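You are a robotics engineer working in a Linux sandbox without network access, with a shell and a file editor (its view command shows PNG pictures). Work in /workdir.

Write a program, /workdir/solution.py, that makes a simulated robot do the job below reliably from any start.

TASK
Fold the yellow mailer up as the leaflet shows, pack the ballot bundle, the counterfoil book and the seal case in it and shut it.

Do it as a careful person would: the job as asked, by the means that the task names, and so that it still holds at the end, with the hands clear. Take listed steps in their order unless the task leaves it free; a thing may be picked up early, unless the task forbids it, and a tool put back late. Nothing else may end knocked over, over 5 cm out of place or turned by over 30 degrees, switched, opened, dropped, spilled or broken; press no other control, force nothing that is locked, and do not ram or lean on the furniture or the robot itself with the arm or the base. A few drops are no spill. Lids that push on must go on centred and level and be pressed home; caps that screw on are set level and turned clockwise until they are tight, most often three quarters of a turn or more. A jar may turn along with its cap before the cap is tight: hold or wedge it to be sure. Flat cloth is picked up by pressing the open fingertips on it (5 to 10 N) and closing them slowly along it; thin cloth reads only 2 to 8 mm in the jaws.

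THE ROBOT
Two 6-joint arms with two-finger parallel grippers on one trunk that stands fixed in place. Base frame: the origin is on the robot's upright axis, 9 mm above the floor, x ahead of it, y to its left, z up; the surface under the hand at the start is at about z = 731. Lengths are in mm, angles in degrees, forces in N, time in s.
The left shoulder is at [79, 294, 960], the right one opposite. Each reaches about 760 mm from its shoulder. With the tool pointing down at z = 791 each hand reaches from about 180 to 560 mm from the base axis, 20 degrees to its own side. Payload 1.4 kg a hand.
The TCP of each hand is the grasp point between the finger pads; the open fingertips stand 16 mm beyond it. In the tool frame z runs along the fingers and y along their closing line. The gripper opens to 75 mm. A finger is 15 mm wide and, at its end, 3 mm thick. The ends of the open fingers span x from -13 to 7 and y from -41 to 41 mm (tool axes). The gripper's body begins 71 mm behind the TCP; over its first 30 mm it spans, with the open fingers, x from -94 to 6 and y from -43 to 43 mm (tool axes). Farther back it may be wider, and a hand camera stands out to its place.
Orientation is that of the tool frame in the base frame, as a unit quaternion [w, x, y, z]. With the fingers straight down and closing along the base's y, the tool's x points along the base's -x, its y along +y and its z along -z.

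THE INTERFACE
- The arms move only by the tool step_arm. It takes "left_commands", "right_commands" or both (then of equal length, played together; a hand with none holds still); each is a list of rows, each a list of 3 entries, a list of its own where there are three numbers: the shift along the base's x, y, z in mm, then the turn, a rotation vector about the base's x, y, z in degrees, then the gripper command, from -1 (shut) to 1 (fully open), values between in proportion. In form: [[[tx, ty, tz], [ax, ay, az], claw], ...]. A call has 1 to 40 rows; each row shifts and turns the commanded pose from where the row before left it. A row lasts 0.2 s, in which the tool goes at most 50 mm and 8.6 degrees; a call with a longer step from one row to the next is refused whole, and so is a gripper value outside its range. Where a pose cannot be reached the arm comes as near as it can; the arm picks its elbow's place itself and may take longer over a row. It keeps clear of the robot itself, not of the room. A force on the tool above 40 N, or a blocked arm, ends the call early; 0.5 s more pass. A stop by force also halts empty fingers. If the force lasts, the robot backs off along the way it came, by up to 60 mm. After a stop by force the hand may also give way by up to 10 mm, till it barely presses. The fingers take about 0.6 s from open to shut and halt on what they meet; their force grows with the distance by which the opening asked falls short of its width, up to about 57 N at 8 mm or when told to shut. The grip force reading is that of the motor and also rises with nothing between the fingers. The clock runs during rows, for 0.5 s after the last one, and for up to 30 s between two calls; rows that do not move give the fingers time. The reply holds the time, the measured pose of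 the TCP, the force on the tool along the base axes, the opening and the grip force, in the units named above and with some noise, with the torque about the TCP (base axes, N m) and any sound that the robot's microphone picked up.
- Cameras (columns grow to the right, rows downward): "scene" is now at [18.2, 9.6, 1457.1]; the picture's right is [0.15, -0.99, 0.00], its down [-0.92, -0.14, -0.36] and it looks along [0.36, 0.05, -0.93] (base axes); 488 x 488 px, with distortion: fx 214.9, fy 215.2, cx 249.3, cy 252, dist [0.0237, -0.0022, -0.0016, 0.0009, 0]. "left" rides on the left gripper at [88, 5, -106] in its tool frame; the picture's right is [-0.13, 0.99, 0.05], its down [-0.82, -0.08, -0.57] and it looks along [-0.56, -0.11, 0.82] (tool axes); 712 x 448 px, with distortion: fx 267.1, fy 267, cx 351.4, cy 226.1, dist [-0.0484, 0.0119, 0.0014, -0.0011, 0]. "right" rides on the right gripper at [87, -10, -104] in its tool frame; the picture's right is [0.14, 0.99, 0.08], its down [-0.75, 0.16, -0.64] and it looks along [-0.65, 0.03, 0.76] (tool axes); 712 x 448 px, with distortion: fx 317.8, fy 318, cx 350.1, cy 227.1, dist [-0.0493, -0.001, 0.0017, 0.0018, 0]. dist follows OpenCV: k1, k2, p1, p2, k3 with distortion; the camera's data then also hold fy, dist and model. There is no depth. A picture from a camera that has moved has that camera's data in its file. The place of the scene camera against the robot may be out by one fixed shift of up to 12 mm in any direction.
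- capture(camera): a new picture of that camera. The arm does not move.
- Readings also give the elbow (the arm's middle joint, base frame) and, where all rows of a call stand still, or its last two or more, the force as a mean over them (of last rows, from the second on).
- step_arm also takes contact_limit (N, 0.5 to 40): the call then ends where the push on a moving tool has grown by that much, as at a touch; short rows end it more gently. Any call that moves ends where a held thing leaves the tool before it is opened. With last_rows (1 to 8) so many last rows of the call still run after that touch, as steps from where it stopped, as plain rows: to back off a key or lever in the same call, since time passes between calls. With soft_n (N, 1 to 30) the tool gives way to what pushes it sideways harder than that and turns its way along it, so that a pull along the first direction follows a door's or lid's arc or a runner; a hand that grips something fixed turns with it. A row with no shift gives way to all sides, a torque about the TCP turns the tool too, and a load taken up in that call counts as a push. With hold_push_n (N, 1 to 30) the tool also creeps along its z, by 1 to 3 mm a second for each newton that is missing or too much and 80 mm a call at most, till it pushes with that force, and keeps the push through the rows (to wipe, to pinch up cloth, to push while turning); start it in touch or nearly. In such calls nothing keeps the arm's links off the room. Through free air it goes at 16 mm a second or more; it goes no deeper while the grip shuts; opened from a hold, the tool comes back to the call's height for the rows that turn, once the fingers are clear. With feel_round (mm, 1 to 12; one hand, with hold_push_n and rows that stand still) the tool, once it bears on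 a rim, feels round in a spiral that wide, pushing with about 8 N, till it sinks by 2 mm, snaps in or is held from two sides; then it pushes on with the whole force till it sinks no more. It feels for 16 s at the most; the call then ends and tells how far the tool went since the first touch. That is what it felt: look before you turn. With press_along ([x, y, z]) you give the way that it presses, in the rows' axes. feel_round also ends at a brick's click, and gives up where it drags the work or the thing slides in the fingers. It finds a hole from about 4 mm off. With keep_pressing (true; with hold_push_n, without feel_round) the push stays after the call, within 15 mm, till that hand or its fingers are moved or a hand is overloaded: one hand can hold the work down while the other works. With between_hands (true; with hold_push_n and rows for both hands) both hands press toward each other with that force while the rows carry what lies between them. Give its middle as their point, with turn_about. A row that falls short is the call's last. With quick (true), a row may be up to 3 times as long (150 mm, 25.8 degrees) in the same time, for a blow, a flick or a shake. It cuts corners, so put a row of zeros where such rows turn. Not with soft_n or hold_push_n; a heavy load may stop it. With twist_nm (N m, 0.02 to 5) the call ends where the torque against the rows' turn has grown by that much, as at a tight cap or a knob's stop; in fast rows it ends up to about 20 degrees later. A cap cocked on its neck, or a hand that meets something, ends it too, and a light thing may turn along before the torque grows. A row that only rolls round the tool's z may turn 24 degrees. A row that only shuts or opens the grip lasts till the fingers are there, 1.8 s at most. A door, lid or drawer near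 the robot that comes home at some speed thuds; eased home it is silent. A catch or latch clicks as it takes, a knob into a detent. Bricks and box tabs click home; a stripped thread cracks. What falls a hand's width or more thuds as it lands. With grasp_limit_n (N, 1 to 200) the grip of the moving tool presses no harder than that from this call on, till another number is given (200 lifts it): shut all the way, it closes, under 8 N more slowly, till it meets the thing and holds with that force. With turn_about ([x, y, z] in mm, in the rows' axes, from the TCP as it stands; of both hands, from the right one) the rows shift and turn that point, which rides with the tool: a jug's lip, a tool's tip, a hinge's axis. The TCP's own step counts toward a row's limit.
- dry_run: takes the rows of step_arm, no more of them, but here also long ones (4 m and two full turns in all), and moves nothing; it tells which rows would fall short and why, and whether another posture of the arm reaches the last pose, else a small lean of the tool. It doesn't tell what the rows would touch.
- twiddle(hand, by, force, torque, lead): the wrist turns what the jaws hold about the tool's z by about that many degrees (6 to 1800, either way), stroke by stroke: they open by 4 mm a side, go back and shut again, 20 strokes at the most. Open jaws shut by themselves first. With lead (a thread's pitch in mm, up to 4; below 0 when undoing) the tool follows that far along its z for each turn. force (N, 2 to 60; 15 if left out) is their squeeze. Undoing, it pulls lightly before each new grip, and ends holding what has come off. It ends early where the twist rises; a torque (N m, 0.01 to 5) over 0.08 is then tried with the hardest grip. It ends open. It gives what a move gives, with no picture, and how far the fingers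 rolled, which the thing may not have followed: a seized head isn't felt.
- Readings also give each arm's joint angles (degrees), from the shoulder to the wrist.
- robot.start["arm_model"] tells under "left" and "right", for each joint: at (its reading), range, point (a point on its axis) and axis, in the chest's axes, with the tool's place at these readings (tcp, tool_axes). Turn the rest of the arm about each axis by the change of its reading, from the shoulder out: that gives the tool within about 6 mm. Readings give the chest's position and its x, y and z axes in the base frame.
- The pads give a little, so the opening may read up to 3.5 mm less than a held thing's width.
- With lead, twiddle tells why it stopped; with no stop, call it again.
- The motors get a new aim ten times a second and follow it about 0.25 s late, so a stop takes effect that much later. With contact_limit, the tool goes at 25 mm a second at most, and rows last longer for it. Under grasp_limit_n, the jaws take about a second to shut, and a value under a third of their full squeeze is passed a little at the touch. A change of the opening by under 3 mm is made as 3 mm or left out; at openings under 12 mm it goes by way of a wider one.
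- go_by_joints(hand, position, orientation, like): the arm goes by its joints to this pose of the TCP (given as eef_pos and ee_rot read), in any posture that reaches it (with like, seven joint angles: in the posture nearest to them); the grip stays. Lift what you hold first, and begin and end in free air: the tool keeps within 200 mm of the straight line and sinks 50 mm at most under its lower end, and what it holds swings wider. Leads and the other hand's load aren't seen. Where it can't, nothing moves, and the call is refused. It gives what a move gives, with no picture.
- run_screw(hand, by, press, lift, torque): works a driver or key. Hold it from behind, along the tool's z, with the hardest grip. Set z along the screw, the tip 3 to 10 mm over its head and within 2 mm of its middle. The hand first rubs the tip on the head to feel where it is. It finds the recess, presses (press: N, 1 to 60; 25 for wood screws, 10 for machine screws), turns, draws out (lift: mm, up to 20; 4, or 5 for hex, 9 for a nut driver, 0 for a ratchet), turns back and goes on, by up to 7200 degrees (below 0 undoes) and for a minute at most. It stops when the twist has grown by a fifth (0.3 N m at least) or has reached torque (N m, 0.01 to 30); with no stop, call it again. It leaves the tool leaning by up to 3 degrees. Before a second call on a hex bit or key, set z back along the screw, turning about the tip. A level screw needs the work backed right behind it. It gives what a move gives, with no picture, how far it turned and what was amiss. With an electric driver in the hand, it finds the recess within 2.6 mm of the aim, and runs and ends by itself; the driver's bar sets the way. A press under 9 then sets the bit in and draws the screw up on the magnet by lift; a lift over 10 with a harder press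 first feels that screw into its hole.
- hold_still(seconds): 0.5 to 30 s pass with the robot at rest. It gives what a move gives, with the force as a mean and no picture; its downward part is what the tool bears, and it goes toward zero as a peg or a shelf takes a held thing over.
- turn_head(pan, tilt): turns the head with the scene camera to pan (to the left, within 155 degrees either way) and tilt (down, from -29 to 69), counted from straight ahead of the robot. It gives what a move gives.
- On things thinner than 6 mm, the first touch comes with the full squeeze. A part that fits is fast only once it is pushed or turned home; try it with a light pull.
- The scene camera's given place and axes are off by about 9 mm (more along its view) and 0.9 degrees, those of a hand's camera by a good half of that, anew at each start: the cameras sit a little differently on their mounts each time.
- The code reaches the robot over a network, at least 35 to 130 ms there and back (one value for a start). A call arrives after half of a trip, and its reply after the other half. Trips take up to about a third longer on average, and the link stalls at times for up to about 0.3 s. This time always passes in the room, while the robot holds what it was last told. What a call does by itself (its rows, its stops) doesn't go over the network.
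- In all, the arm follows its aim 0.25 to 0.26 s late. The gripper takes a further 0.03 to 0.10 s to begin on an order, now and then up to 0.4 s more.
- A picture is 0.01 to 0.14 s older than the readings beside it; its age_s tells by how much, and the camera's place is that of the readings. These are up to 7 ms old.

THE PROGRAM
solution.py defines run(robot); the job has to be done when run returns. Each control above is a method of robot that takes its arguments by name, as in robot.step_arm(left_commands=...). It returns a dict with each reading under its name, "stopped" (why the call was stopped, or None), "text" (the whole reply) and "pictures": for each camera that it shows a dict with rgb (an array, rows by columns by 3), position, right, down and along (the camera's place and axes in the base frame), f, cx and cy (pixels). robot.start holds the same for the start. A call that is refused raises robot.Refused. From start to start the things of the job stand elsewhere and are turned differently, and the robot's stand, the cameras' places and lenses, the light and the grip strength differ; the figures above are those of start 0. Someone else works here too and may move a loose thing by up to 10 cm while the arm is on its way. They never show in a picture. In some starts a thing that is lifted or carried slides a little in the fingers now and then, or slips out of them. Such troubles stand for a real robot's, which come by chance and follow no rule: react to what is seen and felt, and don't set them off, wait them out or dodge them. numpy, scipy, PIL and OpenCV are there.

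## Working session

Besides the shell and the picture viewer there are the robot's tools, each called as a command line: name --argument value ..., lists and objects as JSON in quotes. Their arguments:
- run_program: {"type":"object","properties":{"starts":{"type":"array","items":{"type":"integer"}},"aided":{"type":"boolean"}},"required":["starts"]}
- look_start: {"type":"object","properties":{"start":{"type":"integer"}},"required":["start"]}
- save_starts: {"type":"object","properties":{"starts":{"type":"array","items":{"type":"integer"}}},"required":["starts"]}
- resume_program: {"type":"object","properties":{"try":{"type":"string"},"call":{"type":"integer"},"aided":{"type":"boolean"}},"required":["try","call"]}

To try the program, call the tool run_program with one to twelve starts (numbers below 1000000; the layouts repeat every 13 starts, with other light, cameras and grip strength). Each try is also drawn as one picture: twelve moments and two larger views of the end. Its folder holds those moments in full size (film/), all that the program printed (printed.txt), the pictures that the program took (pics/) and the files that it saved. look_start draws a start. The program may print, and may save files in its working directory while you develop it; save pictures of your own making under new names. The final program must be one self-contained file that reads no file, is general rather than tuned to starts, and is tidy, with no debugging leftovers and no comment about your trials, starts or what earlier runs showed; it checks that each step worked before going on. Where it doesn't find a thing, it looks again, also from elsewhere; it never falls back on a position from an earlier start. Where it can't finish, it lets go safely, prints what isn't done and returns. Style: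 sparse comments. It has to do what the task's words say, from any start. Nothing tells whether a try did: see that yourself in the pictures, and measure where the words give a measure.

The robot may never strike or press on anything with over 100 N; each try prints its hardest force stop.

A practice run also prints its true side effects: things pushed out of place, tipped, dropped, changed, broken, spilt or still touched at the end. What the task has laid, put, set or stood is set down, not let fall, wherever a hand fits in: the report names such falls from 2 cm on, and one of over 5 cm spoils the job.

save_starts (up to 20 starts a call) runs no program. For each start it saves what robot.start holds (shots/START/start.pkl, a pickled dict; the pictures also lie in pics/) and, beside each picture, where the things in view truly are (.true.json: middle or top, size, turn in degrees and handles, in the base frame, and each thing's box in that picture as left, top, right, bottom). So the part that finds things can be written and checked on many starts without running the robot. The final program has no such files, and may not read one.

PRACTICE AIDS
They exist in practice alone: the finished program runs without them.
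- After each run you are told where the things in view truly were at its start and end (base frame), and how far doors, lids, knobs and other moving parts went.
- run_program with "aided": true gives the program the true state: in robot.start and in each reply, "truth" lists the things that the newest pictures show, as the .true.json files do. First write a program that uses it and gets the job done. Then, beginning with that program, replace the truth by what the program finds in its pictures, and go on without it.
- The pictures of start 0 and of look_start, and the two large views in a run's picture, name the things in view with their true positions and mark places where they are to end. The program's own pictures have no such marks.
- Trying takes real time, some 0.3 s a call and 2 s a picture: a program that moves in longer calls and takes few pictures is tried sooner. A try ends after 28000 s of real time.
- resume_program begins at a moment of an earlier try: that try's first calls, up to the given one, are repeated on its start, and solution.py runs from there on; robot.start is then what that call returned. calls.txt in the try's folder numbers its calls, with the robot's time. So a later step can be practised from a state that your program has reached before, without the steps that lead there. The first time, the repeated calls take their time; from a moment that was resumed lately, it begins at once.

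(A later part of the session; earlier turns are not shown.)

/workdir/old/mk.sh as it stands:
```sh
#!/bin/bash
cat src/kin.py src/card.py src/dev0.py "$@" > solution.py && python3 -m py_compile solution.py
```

```bash
cd /workdir && cat src/pack.py src/dev.py mk.sh o.sh v.sh
```

```text
SHOULDER = {hand: vec(60, 300 * side) for hand, side in SIDE.items()}
PACKING_LEAN = 30


def ease(hand, *aims):
    """How far these aims keep from the joints' ends and from the robot's trunk."""
    margins = []
    for step in aims:
        q, margin = step.joints(hand)
        x, _, z, radius = np.vstack(bulk(q, SIDE[hand], step.grip))[:-14].T
        margins += [margin, np.min(np.hypot(np.maximum(x - 152, 0), np.maximum(abs(z - 825) - 25, 0)) - radius)]
    return min(margins)


def standing(frame, angles):
    """Points on the edges of all that stands up from the table."""
    places = folded(frame, angles)[RIM[:, 0].astype(int)]
    points = dot(places[:, :3, :3], RIM[:, None, 1:4]) + places[:, :3, 3]
    return points[points[:, 2] > frame[2, 3] + 8]


def room(hand, step, points):
    balls = np.vstack(bulk(step.joints(hand)[0], SIDE[hand], step.grip))[:-14]
    return np.min(norm(points[:, None] - balls[:, :3]) - balls[:, 3], initial=100)


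def footprint(name, place):
    return apply(place, vec([1, 1, 0], [1, 0, 0], [1, -1, 0], [0, -1, 0], [-1, -1, 0], [-1, 0, 0], [-1, 1, 0],
                            [0, 1, 0]) * [*ITEMS[name] / 2, 0])


def values_at(cells, points):
    return cells[tuple(np.clip(cell_of(points), 0, np.array(cells.shape) - 1).T)]


def grasp_at(place, lean, grip=75):
    return aim([-3, 0, 5], 0, lean, 0, grip).within(place)


def best_grasp(place, obstacles, leans=(PACKING_LEAN,), grip=75):
    """Hand, item pose as that hand takes it, and lean of a grasp across an item's width."""
    for lean in leans:
        for hand in sorted(SIDE, key=lambda h: -SIDE[h] * place[1, 3]):
            options = []
            for turned in (place, place @ pose(R=rz(180))):
                path = [grasp_at(turned, lean, grip).but([0, 0, z]) for z in (0, 50, 100)]
                options.append((min(ease(hand, *path), *(room(hand, step, obstacles) + 5 for step in path)), turned))
            margin, turned = max(options, key=lambda option: option[0])
            if margin > 7:
                return hand, turned, lean
    return None


class Packer(Worker):
    """Handles the three items."""

    def __init__(self, robot):
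        super().__init__(robot)
        self.items, self.laid, self.packed = {}, set(), {}
        self.top = self.leaflet = self.swept = self.elbowroom = self.carried = None

    @property
    def table(self):
        return self.box.frame[2, 3] - 1.5

    def obstacles(self):
        return standing(self.box.frame, self.box.fold)

    def spot(self, view, name, within=2000):
        """Looks for an item in one view, up to some distance from where it was last."""
        where = (distance(self.top) < 10) & (distance(self.leaflet) > 20)
        if name in self.items:
            where &= norm(GRID - self.items[name][:2, 3]) < within
        place, clarity = find_item(view, name, self.table, where)
        if clarity < 0.3 or view.sees(footprint(name, place) + [0, 0, 16]).mean() < (0.6 if view.camera in SIDE else 1):
            return False
        self.items[name] = place
        return True

    def locate(self, name):
        if self.spot(self.scene, name, 160):
            return
        for outlook in (ASIDE, aim([380, 330, 960], 0, 15), aim([330, 170, 960], 0, 10, 60)):
            self.go(BOTH, outlook, frame=ROOM, rest=1)
            if any(self.spot(self.capture(camera)[0], name) for camera in CAMERAS[::-1]):
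                return self.go(BOTH, HOME)
        raise Trouble(f"the {name} is not to be seen")

    def travel(self, hand, *aims, **options):
        """Takes a hand to the first aim by way of a point beside the mailer, and on through the others."""
        start = self.arms.aim[hand]
        a, b = ((step.tip - self.box.frame[:3, 3] - [50, 0, 0]) * [1, SIDE[hand], 1] for step in (start, aims[0]))
        if a[0] * b[0] < 0 and self.box.fold["back"] > 45:
            share = a[0] / (a[0] - b[0])
            outward = max(300 - a[1] - share * (b[1] - a[1]), 0) * SIDE[hand]
            aims = start.toward(aims[0], share).but([0, outward, 0]), *aims
        self.arms.move({hand: aims}, **options)

    def drag(self, name):
        """Draws an item that cannot be grasped by its nearer end toward easy reach."""
        place = self.items[name]
        hand = "left" if place[1, 3] > self.box.frame[1, 3] else "right"
        goal = vec(470, 340 * SIDE[hand], self.table + 16)
        start = min(apply(place, [[18, 0, 16], [-18, 0, 16]]), key=lambda end: norm(end - goal))
        way = unit(goal - start) * min(norm(goal - start), 80)
        push = max((aim(start, tilt, lean) for tilt in (0, 20) for lean in (-10, 5, 20, 35, 50)),
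                   key=lambda a: min(ease(hand, a, a.but(way), a.but([0, 0, 60])), room(hand, a, self.obstacles()), 20))
        self.travel(hand, push.but([0, 0, 90]), push.but([0, 0, 12]))
        self.arms.move({hand: [push.but(force=[0, 0, -4]), push.but(way, force=unit(way) * 2 - [0, 0, 4])]}, mm=6)
        self.arms.move({hand: [push.but(way), push.but(way + [0, 0, 90])]})
        self.travel(hand, HOME.of(hand))

    def pick(self, name, hand, place, lean, grip=75):
        """Lifts an item after a last look at it from close by."""
        for _ in range(3):
            grasp = grasp_at(place, lean, grip)
            self.travel(hand, grasp.but([0, 0, 110]), grasp.but([0, 0, 55]), rest=1)
            if not self.spot(self.capture(hand)[0], name, 130):
                raise Trouble(f"the {name} is not under the hand")
            seen = max((self.items[name] @ pose(R=rz(turn)) for turn in (0, 180)), key=lambda T: T[:3, 0] @ place[:3, 0])
            moved, place = inv(place) @ seen, seen
            if norm(moved[:3, 3]) < 25 and abs(heading(moved)) < 12:
                break
            if best_grasp(place, self.obstacles(), [lean], grip) is None or ease(hand, grasp_at(place, lean)) < 7:
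                raise Trouble(f"the {name} has moved")
        grasp = grasp_at(place, lean, grip)
        self.arms.move({hand: [grasp.but([0, 0, 30])]}, mm=12, rest=1)
        grasp = grasp.but((grasp.tip - self.arms.at(hand)[:3, 3]) * [0.7, 0.7, 0])
        self.arms.move({hand: [grasp.but([0, 0, 20]), grasp]}, mm=8)
        self.arms.move({hand: [grasp.but(grip=0)]}, rest=5, grasp_limit_n=18)
        self.check_held(name, hand)
        self.carried = name, hand, place, lean
        self.arms.move({hand: [grasp.but([0, 0, 100], 0)]}, mm=20)
        self.check_held(name, hand)

    def check_held(self, name, hand):
        if abs(self.arms.opening(hand) - ITEMS[name][1]) > 4:
            raise Trouble(f"the {name} is not in the hand")

    def put(self, name, hand, place, lean):
        grasp, free = grasp_at(place, lean, 0), ITEMS[name][1] + 6
        self.arms.move({hand: [grasp.but([0, 0, 35])]}, mm=20, rest=1)
        self.check_held(name, hand)
        grasp = grasp.but((grasp.tip - self.arms.at(hand)[:3, 3]) * [0.7, 0.7, 0])
        self.arms.move({hand: [grasp.but([0, 0, -1])]}, mm=8, rest=1)
        self.arms.move({hand: [grasp.but([0, 0, -1], free)]}, rest=3)
        self.arms.move({hand: [grasp.but([0, 0, z], free) for z in (8, 16, 25, 100)]})
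        self.items[name], self.carried = place, None

    def let_go(self):
        """An item that is still in the hand is first put back."""
        if self.carried:
            (name, hand, place, lean), self.carried = self.carried, None
            with suppress(Trouble, self.robot.Refused):
                self.check_held(name, hand)
                now, above = self.arms.aim[hand], grasp_at(place, lean, 0).but([0, 0, 100])
                self.arms.move({hand: [now.but([0, 0, above.tip[2] - now.tip[2]], 0)]}, mm=20)
                self.travel(hand, above, mm=20)
                self.put(name, hand, place, lean)
        super().let_go()

    def handy(self, name, grip=75):
        """A grasp for an item, which is dragged to where there is one."""
        for _ in range(4):
            self.locate(name)
            grasp = best_grasp(self.items[name], self.obstacles(), (PACKING_LEAN, 15, 0, 42, -15), grip)
            if grasp:
                return grasp
            self.drag(name)
            self.survey()
        raise Trouble(f"the {name} cannot be grasped")

    def parking(self, name, hand, lean, obstacles):
        """A place on the bare table, out of the way of the work, from which an item can be packed."""
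        others = cover([footprint(other, place) for other, place in self.items.items() if other != name])
        free = (distance(others) > 28) & (distance(self.leaflet) > 40) & (distance(~self.top) > 6)
        free &= distance(self.swept | shadow(self.box.frame, self.box.fold)) > 15
        places = [pose([*p, self.table], rz(atan(*(p - SHOULDER[hand])[::-1]))) for p in GRID[::3, ::3][free[::3, ::3]]]
        places = [place for place in places if values_at(free, footprint(name, place)).all()]
        crowding = distance(distance(self.elbowroom) > 10) + np.maximum(30 - distance(~self.top), 0) / 3

        def cost(place):
            return norm(place[:3, 3] - self.items[name][:3, 3]) + 30 * values_at(crowding, footprint(name, place)).max()

        for place in sorted(places, key=cost):
            paths = [grasp_at(place, a).but([0, 0, z]) for a in (lean, PACKING_LEAN) for z in (0, 100)]
            if all(ease(hand, step) > 12 and room(hand, step, obstacles) > 15 for step in paths):
                return place
        raise Trouble(f"there is no room for the {name}")

    def park(self, name, obstacles):
        hand, place, lean = self.handy(name)
        goal = self.parking(name, hand, lean, obstacles)
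        self.pick(name, hand, place, lean)
        self.travel(hand, grasp_at(goal, lean, 0).but([0, 0, 50]), mm=20)
        self.put(name, hand, goal, lean)
        self.travel(hand, HOME.of(hand))

    def in_box(self, name):
        """An item's pose in the mailer, if it lies there."""
        place = inv(self.box.frame) @ self.items[name]
        return place if abs(place[0, 3]) < 64 and abs(place[1, 3]) < 100 else None

    def is_packed(self, name):
        """An item that fell in or lies askew counts only if it cannot be taken up and laid anew."""
        self.locate(name)
        place = self.in_box(name)
        if place is None:
            return False
        neat = name in self.laid and (abs(footprint(name, place)[:, :2] - [6, 0]) < [60, 90]).all()
        if neat or not best_grasp(self.items[name], self.obstacles(), grip=ITEMS[name][1] + 12):
            self.packed[name] = place[1, 3]
        return name in self.packed

    def pack(self, name):
        """The first two items go to either side, and the last between them."""
        self.laid.discard(name)
        others, inside = list(self.packed.values()), self.in_box(name) is not None
        hand, place, lean = self.handy(name, ITEMS[name][1] + 12 if inside else 75)
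        if lean != PACKING_LEAN:
            return self.park(name, self.obstacles())
        v = max((38 * SIDE[hand], -38 * SIDE[hand], 0), key=lambda v: min((abs(v - w) for w in others), default=0))
        if v == 0 and not inside:
            self.spread(hand)
        self.pick(name, hand, place, lean, ITEMS[name][1] + 12 if inside else 75)
        over = grasp_at(pose([-20, v * SIDE[hand], 105]), lean, 0)
        if not inside:
            self.travel(hand, over.but([0, 250, 0]).of(hand).within(self.box.frame), mm=20, rest=1)
        self.check_held(name, hand)
        before = self.box.frame
        if not self.find(self.capture(OTHER[hand], "scene")) or norm(self.box.frame[:3, 3] - before[:3, 3]) > 30:
            raise Trouble("the mailer has moved")
        self.go(hand, over.but([0, 60, 0]), over.but([15, 0, -5]), mm=20)
        self.check_held(name, hand)
        self.put(name, hand, self.box.frame @ pose([8, v, 1.5]), lean)
        self.laid.add(name)
        self.go(hand, over, HOME)

    def spread(self, hand):
        middle = aim([5, 0, 7], 0, PACKING_LEAN)
        self.go(hand, middle.but([-25, 0, 110]), middle.but([0, 0, 50]))
        self.go(hand, middle, mm=8)
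        self.go(hand, *[middle.but(grip=grip) for grip in range(15, 56, 5)], rest=1)
        self.go(hand, middle.but(grip=50), middle.but([0, 0, 50], 50), middle.but([-25, 0, 110]), HOME)


# ---- development only ----
import pickle, time, sys, glob, copy, traceback, inspect, hashlib
np.set_printoptions(precision=1, suppress=True, linewidth=200)
_out = []
def say(*a): _out.append(" ".join(f'{x:.1f}' if isinstance(x, float) else str(x) for x in a))
def print(*a): say('!!', *a)
def I(v): return '[' + ' '.join(str(int(round(x))) for x in v) + ']'
TN={'front':'front wall','back':'back wall','lid':'lid','tuck':'tuck flap'}
for _h in SIDE: TN.update({f'{_h} {a}':f'{_h} {b}' for a,b in(('front ear','front ear'),('back ear','back ear'),('outer','outer wall'),('top','wall top'),('inner','inner wall'),('wing','lid wing'))})
def short(n): return n if n in('lid','tuck') else ''.join(w[0] for w in n.split())
class Spy:
    def __init__(s, robot):
        s.robot, s.start, s.Refused = robot, robot.start, robot.Refused
        s.log = []; s.last = robot.start; s.truth = {}; s.base = 0; s.note('start', {}, robot.start); s.told = {}
    def note(s, name, kw, r):
        if 'left_eef_pos' in r: s.last = {k: v for k, v in r.items() if k not in ('pictures', 'truth')}
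        s.now = {t['name'].replace('yellow mailer ', ''): t for t in r.get('truth', [])}; s.truth.update(s.now)
        s.log.append(dict(call=name, kw=kw, reply=r, last=s.last, n=s.base + len(s.log)))
        extra = [l for l in r['text'].split('\n') if l and not l.startswith(('t:', 'left_', 'right_', 'chest', 'head pan', 'left joints allow', 'right joints allow', 'stops so', 'taken'))]
        if extra and name != 'start': say('  >>', s.n, extra)
    @property
    def n(s): return s.base + len(s.log) - 1
    def __getattr__(s, name):
        def f(**kw):
            r = getattr(s.robot, name)(**kw); s.note(name, kw, r); return r
        return f
    def save(s):
        pickle.dump(s.log, open('log.pkl', 'wb')); open('out.txt', 'w').write('\n'.join(_out) + '\n')
STOP = 99; ONCE = False; SPLIT = 0
class Quit(Exception): pass
def state(job):
    d = {k: v for k, v in vars(job).items() if k not in ('robot', 'box', 'arms', 'scene') and not callable(v)}
    a = job.arms
    return copy.deepcopy(dict(job=d, box={k: v for k, v in vars(job.box).items() if not callable(v)}, scene=job.scene and vars(job.scene), trend=a.trend, sag=a.sag, command=a.command, aim={h: (x.T, x.grip, x.force) for h, x in a.aim.items()}))
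def restore(job, m):
    vars(job).update({k: v for k, v in m['job'].items() if k != 'packed' or v}); vars(job.box).update(m['box']); job.scene = View.__new__(View); vars(job.scene).update(m['scene'])
    a = job.arms; a.sag = m['sag']; a.trend, a.command, a.aim = m['trend'], m['command'], {h: Aim(*x) for h, x in m['aim'].items()}
def run(robot):
    spy = Spy(robot); job = Job(spy); job.gauge = np.eye(4); first = 0; marks = []; t0 = time.time()
    def true_frame():
        m = spy.truth.get('yellow mailer')
        return m and pose(m['centre'], rz(m['yaw'] + 90))
    def box():
        if 'yellow mailer' not in spy.now: return ''
        D = inv(job.box.frame) @ job.gauge @ true_frame(); t = spy.now['yellow mailer']['tilt']
        return f"box{I([*D[:2, 3], heading(D)])}" + (f't{t}' if t > 1 else '')
    def angles():
        o = []
        for k, n in TN.items():
            if n in spy.now and abs(spy.now[n]['now'] - spy.told.get(k, 0)) > 2.5: spy.told[k] = spy.now[n]['now']; o.append(f'{short(k)}={spy.told[k]:.0f}')
        return ' '.join(o)
    move0 = job.arms.move
    def move(paths, **kw):
        f = next(f for f in inspect.stack(0)[1:] if f.function not in ('go', 'braced', 'travel', 'step', 'move'))
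        n = len(next(iter(paths.values())))
        if f.function in (SPLIT or ()) and n > 1:
            for i in range(n): move({h: p[i:i + 1] for h, p in paths.items()}, **dict(kw, rest=kw.get('rest', 0) * (i == n - 1)))
            return
        try: move0(paths, **kw)
        finally:
            R = job.box.frame[:3, :3]
            spy.log[-1].update(aim={h: (a.T, a.grip, a.force) for h, a in job.arms.aim.items()}, at={h: job.arms.at(h) for h in SIDE}, B=job.box.frame, fn=f.function, hands=list(paths))
            say(' ', spy.n, f.function, *[f"{h[0]}{I(job.here(h).tip)}e{I(job.miss(h))}F{I(spy.last[h + '_ft_force'] @ R * [1, SIDE[h], 1])}g{job.arms.opening(h):.0f}" for h in paths], box(), angles())
    job.arms.move = move
    follow0 = job.box.follow
    def follow(views, creases=(), *a, **k):
        before = copy.deepcopy(dict(frame=job.box.frame, fold=job.box.fold, errors=job.box.errors, creases=creases, nv=len(views)))
        q = follow0(views, creases, *a, **k); spy.log[-1].setdefault('follow', []).append(dict(before, truth=dict(spy.truth), gauge=job.gauge))
        now = {}
        for e in spy.log[-len(views):]: now.update({t['name'].replace('yellow mailer ', ''): t for t in e['reply'].get('truth', [])})
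        spy.now = now; F = job.box.frame
        say(' *', spy.n, f'see {q:.2f}', I([*F[:2, 3], heading(F)]), box(), *[f"{short(k)}={job.box.fold[k]:.0f}/{now.get(n, {}).get('now', np.nan):.0f}" for k, n in TN.items() if k in creases or n in now and abs(now[n]['now'] - job.box.fold[k]) > 4])
        return q
    job.box.follow = follow
    spot0 = job.spot
    def spot(view, name, *a, **k):
        r = spot0(view, name, *a, **k); t = spy.truth.get(name); P = job.items.get(name)
        D = inv(job.gauge @ pose(t['centre'], rz(t['yaw']))) @ P if t and P is not None else np.eye(4)
        say(' *', spy.n, 'spot', view.camera, name, r, P is not None and I([*P[:2, 3], heading(P)]), 'err', I([*D[:2, 3], wrap(2 * heading(D)) / 2]))
        return r
    job.spot = spot
    if robot.start['t'] > 0:
        for f in sorted(glob.glob('/workdir/runs/*/marks.pkl'))[::-1]:
            hit = [m for m in pickle.load(open(f, 'rb')) if abs(m['t'] - robot.start['t']) < 1.5 and 'pos' in m and norm(vec(*m['pos']) - [*robot.start['left_eef_pos'], *robot.start['right_eef_pos']]) < 1.5]
            if hit: break
        m = hit[0]; restore(job, m); first = m['next']; spy.base = m['call']; spy.truth = dict(m['truth'], **spy.truth)
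    if ONCE:
        attempt0 = job.attempt
        def attempt(what, *a, **k):
            if what.startswith(('fold', 'latch', 'pack')): k['tries'] = ONCE
            return attempt0(what, *a, **k)
        job.attempt = attempt
    try:
        for i, (what, step) in list(enumerate(job.steps()))[first:STOP]:
            say('--', i, what); step()
            if i in (0, 3) and true_frame() is not None: job.gauge = job.box.frame @ inv(true_frame()); say('gauge', I(job.box.frame[:3, 3] - true_frame()[:3, 3]), job.box.errors['left'], job.box.errors['right'])
            job.arms.reply = spy.hold_still(seconds=0.5)
            marks.append(dict(state(job), t=spy.last['t'], pos=[*spy.last['left_eef_pos'], *spy.last['right_eef_pos']], next=i + 1, call=spy.n, truth=dict(spy.truth)))
            say('==', i, 'call', spy.n, f"t={spy.last['t']:.0f}")
        say('DONE')
    except Trouble as e:
        say('FAILED', i, what, e)
    except Exception:
        say('FAILED', traceback.format_exc())
    finally:
        spy.told = {}; spy.now = spy.truth; say('END', angles(), 'wall', round(time.time() - t0))
        if 'FAKE' not in globals(): spy.save(); pickle.dump(marks, open('marks.pkl', 'wb'))
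#!/bin/bash
# mk.sh            -> final program;  mk.sh 'STOP=5'  -> development build with that extra line
cat src/{kin,card,cam,eyes,items,arms,base,pack,job}.py > solution.py
if [ $# -gt 0 ]; then cat src/dev.py >> solution.py; printf '%s\n' "$@" >> solution.py; fi
python3 -m py_compile solution.py
#!/bin/bash
# o.sh run [from-step [to-step]] : condensed log
awk -v a=${2:-0} -v b=${3:-99} '/^-- /{s=$2} s>=a && s<=b || /^(FAILED|END|DONE)/' runs/$1/out.txt | grep -v "^  [0-9]* \(${SKIP:-leave\|survey\|calibrate\|pick\|put\|park\|locate\|stroke\|look_around\|pin}\)" | cut -c1-${W:-170}
#!/bin/bash
# v.sh run-prefix : only results
for d in runs/$1*; do echo "## $d"; grep "^!!\|^FAILED\|^END\|^DONE\|>>\| see .*=\|Error" $d/out.txt | cut -c1-${W:-150}; done
```

```bash
cd /workdir && cat exp/f7.py; ls runs | tail -30; ./o.sh 077_start10 515 560 | head -70
```

```text
def clamp(z=45,g=0,f=0,up=0): return aim([-10,104.7,z],0,30,0,g,0,[0,0,-f]).within(about([0,110,0],[-up,0,0]))
def roll2(b,h):
    N={'l':'left','r':'right'}[h];b.busy=[N+k for k in(' outer',' top',' inner')]+['left outer','left top','left inner','left front ear','left back ear']
    R=lambda v,z,tilt,lean,f=(0,0),grip=0:aim([8,v,z],tilt,lean,0,grip,-1,[0,*f])
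    A=lambda a:R(108.3+124*cos(a)+3*sin(a),124*sin(a),*along(a,(0,57,10),(25,75,15),(70,75,28),(100,60,28)),vec(-sin(a),cos(a))*1.5,np.interp(a,[50,90],[0,62]))
    braced(b,h,[A(a) for a in(10,25,40,55)],mm=10);b.show(h);braced(b,h,[A(a) for a in(70,85,95)],mm=10);b.show(h);need(b,N+' outer wall',50,120)
    def C(a):
        v,z,tilt,g=along(a,(20,91,124,55,65),(50,68,112,40,66),(75,55,93,27,68),(90,52,79,24,68),(110,55,60,16,61),(135,65,41,4,50),(160,82,28,-5,33),(180,100,24,-2,9))
        return R(v,z,tilt,np.interp(a,[100,160],[27,33]),vec(-cos(a),-sin(a))*3.5*(a<100)+vec(0,-1.5)*(a>=100),g)
    braced(b,h,[C(a) for a in(30,50,75)],mm=8);b.show(h)
    braced(b,h,[C(90),C(105)],mm=8);b.show(h)
    for As in((122,135),(148,160),(170,180)): go(b,h,[C(a) for a in As],mm=4,grasp_limit_n=200);b.show(h,(b.last[N+'_opening'],b.last[N+'_finger_force']))
    S=lambda z,f=0,g=12,t=0:aim([8,104.7,z],t,33,0,g,0,[0,0,-f])
    for t in (5,0): go(b,h,[S(22,0,3,t)],deg=2);b.show(h,(b.last[N+'_opening'],b.last[N+'_finger_force']))
    go(b,h,[S(22,0,15)],rest=2);b.show(h);go(b,h,[S(14,2,15)],mm=5);b.show(h);go(b,h,[S(14,12,15)],mm=5);b.show(h)
    go(b,h,[S(19,0,30),S(45,0,30)],mm=8);go(b,h,[S(110,0,30).but([-40,0,0]),HOME]);b.show()
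    b.fold.update({k:90 for k in b.busy});b.busy=()
def main(b):
    def ears():
        locate(b);b.busy=['left outer','left top','left inner','left front ear','left back ear']
        go(b,'l',[clamp(110,40).but([-20,0,0]),clamp(45,40)]);go(b,'l',clamp(),grasp_limit_n=20,rest=3);b.show('l',b.last['left_opening'])
        b.B=pose([410,0,b.B[2,3]]);go(b,'l',clamp(),mm=8,deg=3);go(b,'l',clamp(f=4))
        ear(b,'r',1);ear(b,'r',-1)
    def under():
        R=lambda v,z,tilt,lean,u=-25:aim([u,v,z],tilt,lean)
        go(b,'l',[clamp(f=2,up=4),clamp(f=2,up=8)],mm=6,deg=3);b.show('l')
        go(b,'r',[R(285,50,57,10),R(280,20,57,10)]);b.cap('right');go(b,'r',[R(235,20,57,10)],mm=8);b.show('r')
        go(b,'l',[clamp(f=2),clamp(f=5)],mm=6,deg=3);b.show('l')
    stages(b,[lambda:0]*12+[ears,under,lambda:roll2(b,'r')])
ITEMS={'ballot bundle':([529,334],98,54),'counterfoil book':([549,-268],46,46),'seal case':([283,393],85,48)}
def pack(b,name,v):
    c,yaw,w=ITEMS[name];H='left' if c[1]>0 else 'right';s=SIDE[H];h=H[0]
    G=lambda z,g:aim([-3,0,z],0,30,0,g)
    F=max((pose([*c,b.B[2,3]-1.5],rz(yaw+k)) for k in(0,180)),key=lambda F:min(inverse(F@G(z,0).T@pose(-TIP),s)[1] for z in(4,60)))
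    mv=lambda As,F,**k:b.move(**{H:[A.within(F) for A in As]},world=True,**k)
    mv([G(130,75),G(40,75)],F);b.cap(H);mv([G(6.5,75)],F,mm=8);b.show(h)
    mv([G(6.5,0)],F,rest=5,grasp_limit_n=15);b.show(h,(b.last[H+'_opening'],b.last[H+'_finger_force']))
    mv([G(130,0)],F,mm=20)
    P=b.B@pose([4,v,1.5]);mv([G(130,0).but([-30,240*s,0]),G(130,0).but([-25,60*s,0]),G(105,0).but([-10,0,0]),G(60,0)],P,mm=20);mv([G(6,0)],P,mm=8);b.show(h)
    mv([G(6,w+5)],P,rest=3);mv([G(30,w+5)],P,mm=8);mv([G(110,w+5).but([-20,0,0])],P);b.cap(H);go(b,h,HOME)
    t=b.truth().get(name);say(name,t and (apply(inv(b.B),t['centre']),t['yaw']))
def spread(b,h):
    G=lambda z,g:aim([4,0,z],0,30,0,g)
    go(b,h,[G(120,0).but([-25,0,0]),G(60,0)]);go(b,h,[G(7,0)],mm=8);go(b,h,[G(7,g) for g in range(15,56,5)],rest=1);go(b,h,[G(7,50),G(60,50),G(120,0).but([-25,0,0]),HOME])
def W(e,phi,f=0,s=85,d=50,o=(50,-5,85)):
    a,n=vec(-cos(phi),0,sin(phi)),vec(-sin(phi),0,-cos(phi));m=sin(e)*vec(0,1,0)-cos(e)*n
    return aim(vec(66.5,96.7,72.8)+s*a+d*(cos(e)*vec(0,1,0)+sin(e)*n)+4*m,*o,force=[0,-f,-min(2.5,(90-phi)/15)])
def wings(b):
    locate(b);go(b,'lr',[W(-25,90).but([-60,80,0]),W(-25,90).but([0,50,0]),W(-25,90)]);b.show('lr')
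    for k in((0,90,0),(25,78,1),(50,80,2),(75,86,2.5),(100,88,2.5),(100,70,2.5),(97,55,2.5),(94,40,2.5)):
        go(b,'lr',W(*k),mm=8);b.show('lr',k)
        if k[1] in(88,40): b.cap('scene')
    go(b,'lr',[W(94,40).but([0,15,5]),W(94,40).but([0,70,20])],mm=10);b.show();go(b,'lr',HOME);b.cap('left');b.show()
def TK(lid,a,g=0,f=0):
    return aim([66.5,40,202.2+36],45,0,-90,g).within(about([66.5,0,72.8],[0,-lid,0])@about([66.5,0,202.2],[0,-a,0])).but(force=[f,0,0])
def tuck(b):
    locate(b);CL=lambda z,g,f=0:aim([-22,104.7,z],0,30,0,g,0,[0,0,-f])
    go(b,'r',[CL(110,40).but([-20,0,0]),CL(38,40)]);go(b,'r',CL(38,0),grasp_limit_n=35,rest=3);go(b,'r',CL(38,0,5));b.show('r',b.last['right_opening'])
    go(b,'l',[TK(0,0,50).but([-60,190,-20]),TK(0,0,50).but([0,110,0]),TK(0,0,50)]);go(b,'l',TK(0,0),grasp_limit_n=200,rest=3);b.show('l',b.last['left_opening'])
    for k in((0,25,0,1),(-3,50,0,2),(-10,80,0,2.5),(-18,100,0,3)): braced(b,'l',[TK(*k)],mm=8);b.show('l',k)
    braced(b,'l',[TK(-8,70),TK(0,38)],mm=8);go(b,'l',TK(0,38,30),rest=2);go(b,'l',TK(0,38,30).but([0,85,10]));b.show()
    def S(a,f=0):
        g=np.interp(a,[95,120,150,175],[70,56,34,11]);return aim([66.5-50*sin(a)+3*cos(a),40,202.2+50*cos(a)+2*sin(a)],np.interp(a,[20,120],[50,30]),0,-90,g,-1,[0,0,-f])
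    go(b,'l',[S(20).but([0,85,0]),S(20)]);b.show('l')
    for a,f in((45,0),(70,2.5),(95,5),(120,5),(150,3),(175,1)): go(b,'l',[S(a,f)],mm=6);b.show('l',(a,b.last['left_opening']))
    b.call('hold_still',seconds=1.5);b.show();b.cap('right')
    go(b,'l',S(175).but(grip=60),rest=2);go(b,'l',[S(175).but([-10,20,65],60),S(175).but([-10,100,65],60),S(175).but([-60,190,60],60),HOME]);b.show();b.cap('left')
def wing(b,h):
    H={'l':'left','r':'right'}[h]
    def S(e,f=0,lid=0):
        g=np.interp(e,[95,120,150,175],[70,54,32,11])
        return aim([66.5-47*sin(e)+3*cos(e),96.7+47*cos(e)+2*sin(e),140],55,-3,88,g,1,[-f*max(cos(e),0)*.7,-f*sin(e),0]).but([-lid,0,0],force=[-f*max(cos(e),0)*.7,-f*sin(e),0])
    go(b,h,[S(-25).but([-50,90,0]),S(-25).but([0,50,0]),S(-25)])
    for k in((0,0,0),(25,1.2,7),(50,2.4,4),(75,2.7,0),(95,2.8,0),(120,2.8,0),(150,2.8,0),(175,2.8,0)): braced(b,h,[S(*k)],mm=6);b.show(h,(k,b.last[H+'_opening']))
    b.call('hold_still',seconds=1.5);b.show()
    go(b,h,S(175).but(grip=60),rest=2);go(b,h,[S(175).but([-10,80,10],60),S(175).but([-60,170,0],60),HOME]);b.show();b.cap(H)
def swap(b):
    locate(b);S=b.here('right').mirrored(-1)
    go(b,'r',[S.but(),S.but(grip=30),S.but([-15,0,50],30),S.but([-35,0,70],30),HOME])
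    G=lambda z,g,f=0:aim([-66.5,55,z],35,0,-90,g,force=[0,0,-f])
    go(b,'l',[G(105,40).but([-10,20,0]),G(42,40)]);go(b,'l',G(42,0),rest=3);go(b,'l',G(42,0,5));b.show('l',b.last['left_opening'])
def LID(phi,f=0,r=95,lag=3):
    a,n=vec(-cos(phi),0,sin(phi)),vec(sin(phi),0,cos(phi))
    return aim(vec(66.5,55,72.8)+r*a+lag*n,*along(phi,(0,40,0,-90),(40,45,-5,-90),(90,65,-10,-90)),force=[0,0,-f])
def V(d,a,slack,f=0,r=40):
    k=min(d,30);g=(r*sin(a)+3)/cos(k)+slack
    A=aim([66.5-r*sin(a)+1.5*cos(a),40,202.2+r*cos(a)+1.5*sin(a)]).within(about([66.5,0,72.8],[0,-d,0]))
    R=ry(k-d)@aim([0,0,0],35,0,-90).T[:3,:3]
    return Aim(pose(A.T[:3,3]+R[:,1]*g/2,R),g,[0,0,-f])
def LID(phi,f=0,r=85,lag=2):
    a,n=vec(-cos(phi),0,sin(phi)),vec(sin(phi),0,cos(phi))
    return aim(vec(66.5,40,72.8)+r*a+lag*n,40,0,-70,force=[0,0,-f])
def lower(b):
    S=b.here('left');go(b,'l',[S.but(),S.but(grip=30),S.but([-15,40,50],30),S.but([-30,120,70],30),HOME]);locate(b);b.show()
    go(b,'l',[V(0,50,25).but([-60,180,-20]),V(0,50,25).but([0,80,0]),V(0,50,25)]);b.show('l')
    for k in((0,95,15),(10,110,8,1),(20,113,5,2),(30,113,3,2),(30,118,-2,2),(45,118,-2,2.5),(58,118,-2,2.5),(70,118,-2,2.5)):
        go(b,'l',V(*k),mm=6);b.show('l',(k,b.last['left_opening']))
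        if k[0] in(20,58,70): b.cap('right')
def shut(b):
    go(b,'r',[LID(20,lag=50).but([0,100,0]),LID(20,lag=30)]);go(b,'r',LID(20,3),mm=6);b.show('r')
    S=b.here('left');go(b,'l',[S.but(grip=S.grip+4),S.but(-60*S.T[:3,2],S.grip+10)],mm=8);b.show('r');go(b,'l',HOME);b.cap('left')
    for p,f in((10,4),(0,4),(0,8),(0,14)): go(b,'r',LID(p,f),mm=5);b.show('r',(p,f))
    b.cap('left');go(b,'r',[LID(0),LID(0,lag=70)],mm=5);b.show('r');go(b,'r',HOME);b.call('hold_still',seconds=5);b.cap('left')

def sideclamp(b,h):
    locate(b);CL=lambda z,g,f=0:aim([-18,104.7,z],0,32,0,g,0,[0,0,-f])
    go(b,h,[CL(110,40).but([-20,0,0]),CL(42,40)]);go(b,h,CL(42,0),grasp_limit_n=35,rest=3);go(b,h,CL(42,0,5))
def tuck(b,h='r'):
    H={'l':'left','r':'right'}[h];o='lr'[h=='l'];O={'l':'left','r':'right'}[o]
    go(b,h,[TK(0,0,50).but([-60,190,-20]),TK(0,0,50).but([0,110,0]),TK(0,0,50)]);go(b,h,TK(0,0),grasp_limit_n=200,rest=3);b.show(h,b.last[H+'_opening'])
    for k in((-3,50,0,2),(-12,85,0,2.5),(-24,108,0,3)): braced(b,h,[TK(*k)],mm=8);b.show(h,k)
    braced(b,h,[TK(-8,70),TK(0,42)],mm=8);go(b,h,TK(0,42,30),rest=2);go(b,h,TK(0,42,30).but([0,85,10]));b.show()
    def S(a,f=0):
        g=np.interp(a,[95,120,150,175],[70,50,30,11]);return aim([66.5-48*sin(a)+3*cos(a),40,202.2+48*cos(a)+2*sin(a)],np.interp(a,[20,120],[50,35]),0,-90,g,-1,[f*.25,0,-f])
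    go(b,h,[S(20).but([0,85,0]),S(20)]);b.show(h)
    for a,f in((45,0),(70,2.5),(95,5),(120,5),(132,4)): braced(b,h,[S(a,f)],mm=6);b.show(h,(a,b.last[H+'_opening']))
    S=b.here(O).mirrored(SIDE[O]);go(b,o,[S.but(),S.but(grip=30),S.but([-15,40,50],30),S.but([-30,120,70],30),HOME]);b.show(h);b.cap(O)
def lower(b,h='r'):
    H={'l':'left','r':'right'}[h]
    for d in(15,30,45,58,70):
        A=aim([66.5-20,40,202.2-28],35,-10*min(1,d/45),-90,42).within(about([66.5,0,72.8],[0,-d,0])).but(force=[0,0,-2.5])
        go(b,h,A,mm=6);b.show(h,(d,b.last[H+'_opening']))
    b.cap('left')
def shut(b):
    go(b,'l',[LID(20,lag=50).but([0,100,0]),LID(20,lag=30)]);go(b,'l',LID(20,3),mm=6);b.show('l')
    S=b.here('right').mirrored(-1);go(b,'r',[S.but(grip=S.grip+4),S.but(-60*S.T[:3,2],S.grip+10)],mm=8);b.show('l');go(b,'r',HOME);b.cap('right')
    for p,f in((10,4),(0,4),(0,8),(0,12)): go(b,'l',LID(p,f),mm=5);b.show('l',(p,f))
    b.cap('right');go(b,'l',[LID(0),LID(0,lag=70)],mm=5);b.show('l');go(b,'l',HOME);b.call('hold_still',seconds=5);b.cap('left');b.cap('scene')
065_start0
066_start0
067_start0
068_start0
069_start1
069_start10
069_start11
069_start12
069_start2
069_start21
069_start3
069_start4
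069_start48
069_start5
069_start6
069_start7
070_start10
070_start4
070_start5
071_start10
071_start12
071_start4
072_start0
072_start10
072_start12
073_start10
074_start10
075_start10
076_start10
077_start10
FAILED 19 shut the lid could not fold the lid
END f=91 b=91 lid=55 tuck=44 lfe=90 lbe=90 lo=90 lt=78 li=101 lw=92 rfe=90 rbe=90 ro=90 rt=88 ri=92 rw=93 wall 341
```

```bash
cd /workdir && ./o.sh 077_start10 16 19 | head -90
```

```text
-- 16 fold the left wing
  486 clamp r[-14 105 44]e[-2 -2 1]F[0 0 1]g40 box[0 -1 0] 
  487 clamp r[-14 105 44]e[-2 1 -2]F[-2 1 1]g9 box[0 0 0] 
  488 tow r[-14 105 44]e[-3 0 -2]F[-1 0 5]g9 box[0 1 0] 
 * 490 see 0.96 [409 1 0] box[0 0 0] lt=91/78 rbe=94/90
  491 fold_wing l[124 136 138]e[0 2 2]F[4 1 -1]g70 box[0 0 0] 
  492 fold_wing l[65 50 138]e[0 2 3]F[-3 1 0]g11 r[-13 106 44]e[-3 0 -2]F[0 0 9]g9 box[-1 0 1] lw=171
  493 fold_wing l[65 50 138]e[1 1 2]F[0 0 0]g60 box[-1 0 1] lw=148
 * 499 see 0.98 [409 2 0] box[0 0 1] lt=91/78 li=89/101 lw=95/94
== 16 call 500 t=889
-- 17 fold the right wing
  501 clamp l[-66 55 42]e[-3 0 -3]F[0 0 2]g40 box[0 0 1] 
  502 clamp l[-66 55 42]e[-3 0 -4]F[0 1 2]g2 box[-1 0 1] 
  503 tow l[-66 55 42]e[-4 2 -5]F[-2 4 4]g2 box[-1 1 1] 
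 * 505 see 0.96 [409 1 0] box[0 0 0] lt=89/78 li=89/101
  506 fold_wing r[124 136 138]e[-2 -1 2]F[-2 0 -1]g70 box[0 0 0] 
  507 fold_wing r[65 50 138]e[1 1 1]F[-2 1 0]g11 l[-65 54 42]e[-3 2 -5]F[0 0 5]g2 box[1 0 0] rw=171
  508 fold_wing r[65 50 138]e[1 0 1]F[-3 0 1]g60 box[1 0 0] rw=146
 * 514 see 0.97 [410 2 1] box[0 -1 -1] lt=90/78 li=89/101 rbe=95/90 rw=92/93
== 17 call 515 t=928
-- 18 fold the tuck
  516 clamp l[-66 55 42]e[-1 -2 1]F[-1 1 2]g40 box[0 -1 -1] 
  517 clamp l[-66 55 42]e[-1 -1 -1]F[0 -1 0]g2 box[0 -1 -1] 
  518 tow l[-66 55 42]e[-1 1 -1]F[0 1 6]g2 box[0 0 1] 
 * 520 see 0.95 [410 1 0] box[0 -1 0] lt=87/78 li=89/101
  521 crease_tuck r[70 40 236]e[0 1 1]F[-5 1 -1]g50 box[0 -1 0] 
  522 crease_tuck r[70 40 236]e[1 1 2]F[-4 0 0]g2 box[0 -1 0] 
  524 crease_tuck r[86 40 195]e[1 3 2]F[-5 3 2]g2 l[-66 54 42]e[-4 0 -1]F[3 0 3]g2 box[-1 0 -1] b=84 lid=-17 tuck=107
  525 crease_tuck r[44 40 227]e[1 2 2]F[-2 2 0]g2 l[-66 54 42]e[-3 1 -1]F[-2 3 7]g2 box[-1 0 -1] b=90 lid=-2 tuck=44
  526 crease_tuck r[44 40 227]e[2 1 3]F[-2 0 0]g30 box[-1 0 -1] 
 * 532 see 0.92 [410 1 0] box[-1 0 0] tuck=46/nan lt=88/78 li=90/101 rbe=95/90
== 18 call 533 t=970
-- 19 shut the lid
  534 shut r[85 48 240]e[2 2 0]F[-5 1 -1]g61 box[-1 0 0] 
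  535 shut r[-34 48 91]e[-12 3 -15]F[-1 0 2]g41 box[16 2 4] lid=84 tuck=67
  536 shut l[-3 55 130]e[-3 -1 1]F[2 0 1]g0 box[17 2 5] 
  537 shut l[-13 55 104]e[-9 8 -14]F[1 0 0]g0 box[17 2 5] 
  538 shut r[-63 87 126]e[2 -1 5]F[1 -1 -1]g51 box[19 3 5] tuck=54
  539 shut r[-65 251 132]e[0 0 -1]F[-2 0 0]g0 box[19 3 5] 
  542 shut l[-18 55 75]e[8 -1 5]F[1 0 11]g0 box[19 3 5] lid=87 tuck=44
  543 shut l[-18 55 143]e[0 -2 4]F[-1 1 -2]g0 box[19 3 5] lid=56
 * 547 see 0.96 [428 4 5] box[1 0 0] lid=55/55 lt=90/78 li=90/101
  >> 548 ['right hand out of reach, approached as far as the arm can: row 16 (row 16: joint 4 at its end (1 is at the shoulder); short by 9.0 mm and 5.0 degrees)']
  548 shut r[20 228 215]e[0 0 0]F[-1 -1 0]g62 box[1 0 0] 
!! fold the lid: a pose is out of reach
  549 let_go l[-60 253 134]e[2 2 1]F[-1 1 0]g15 box[1 0 0] 
  550 let_go r[20 228 215]e[1 -1 -2]F[-2 0 1]g74 box[1 0 0] 
  551 let_go l[-70 279 177]e[2 3 3]F[0 0 -1]g15 box[1 0 0] 
  >> 552 ['right hand out of reach, approached as far as the arm can: row 1 (row 1: joint 4 at its end (1 is at the shoulder); short by 8.0 mm and 0.0 degrees)']
  552 let_go r[20 229 213]e[0 0 0]F[-3 0 0]g74 box[1 0 0] 
  553 let_go l[-66 312 179]e[3 0 4]F[0 0 -1]g15 box[1 0 0] 
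  >> 554 ['right hand out of reach, approached as far as the arm can: row 1 (row 1: joint 4 at its end (1 is at the shoulder); short by 10.0 mm and 0.0 degrees)']
  554 let_go r[23 236 214]e[0 0 0]F[1 0 1]g74 box[1 0 0] 
 * 558 see 0.96 [428 3 5] box[1 1 0] lid=55/55 lt=90/78 li=90/101
FAILED 19 shut the lid could not fold the lid
END f=91 b=91 lid=55 tuck=44 lfe=90 lbe=90 lo=90 lt=78 li=101 lw=92 rfe=90 rbe=90 ro=90 rt=88 ri=92 rw=93 wall 341
```

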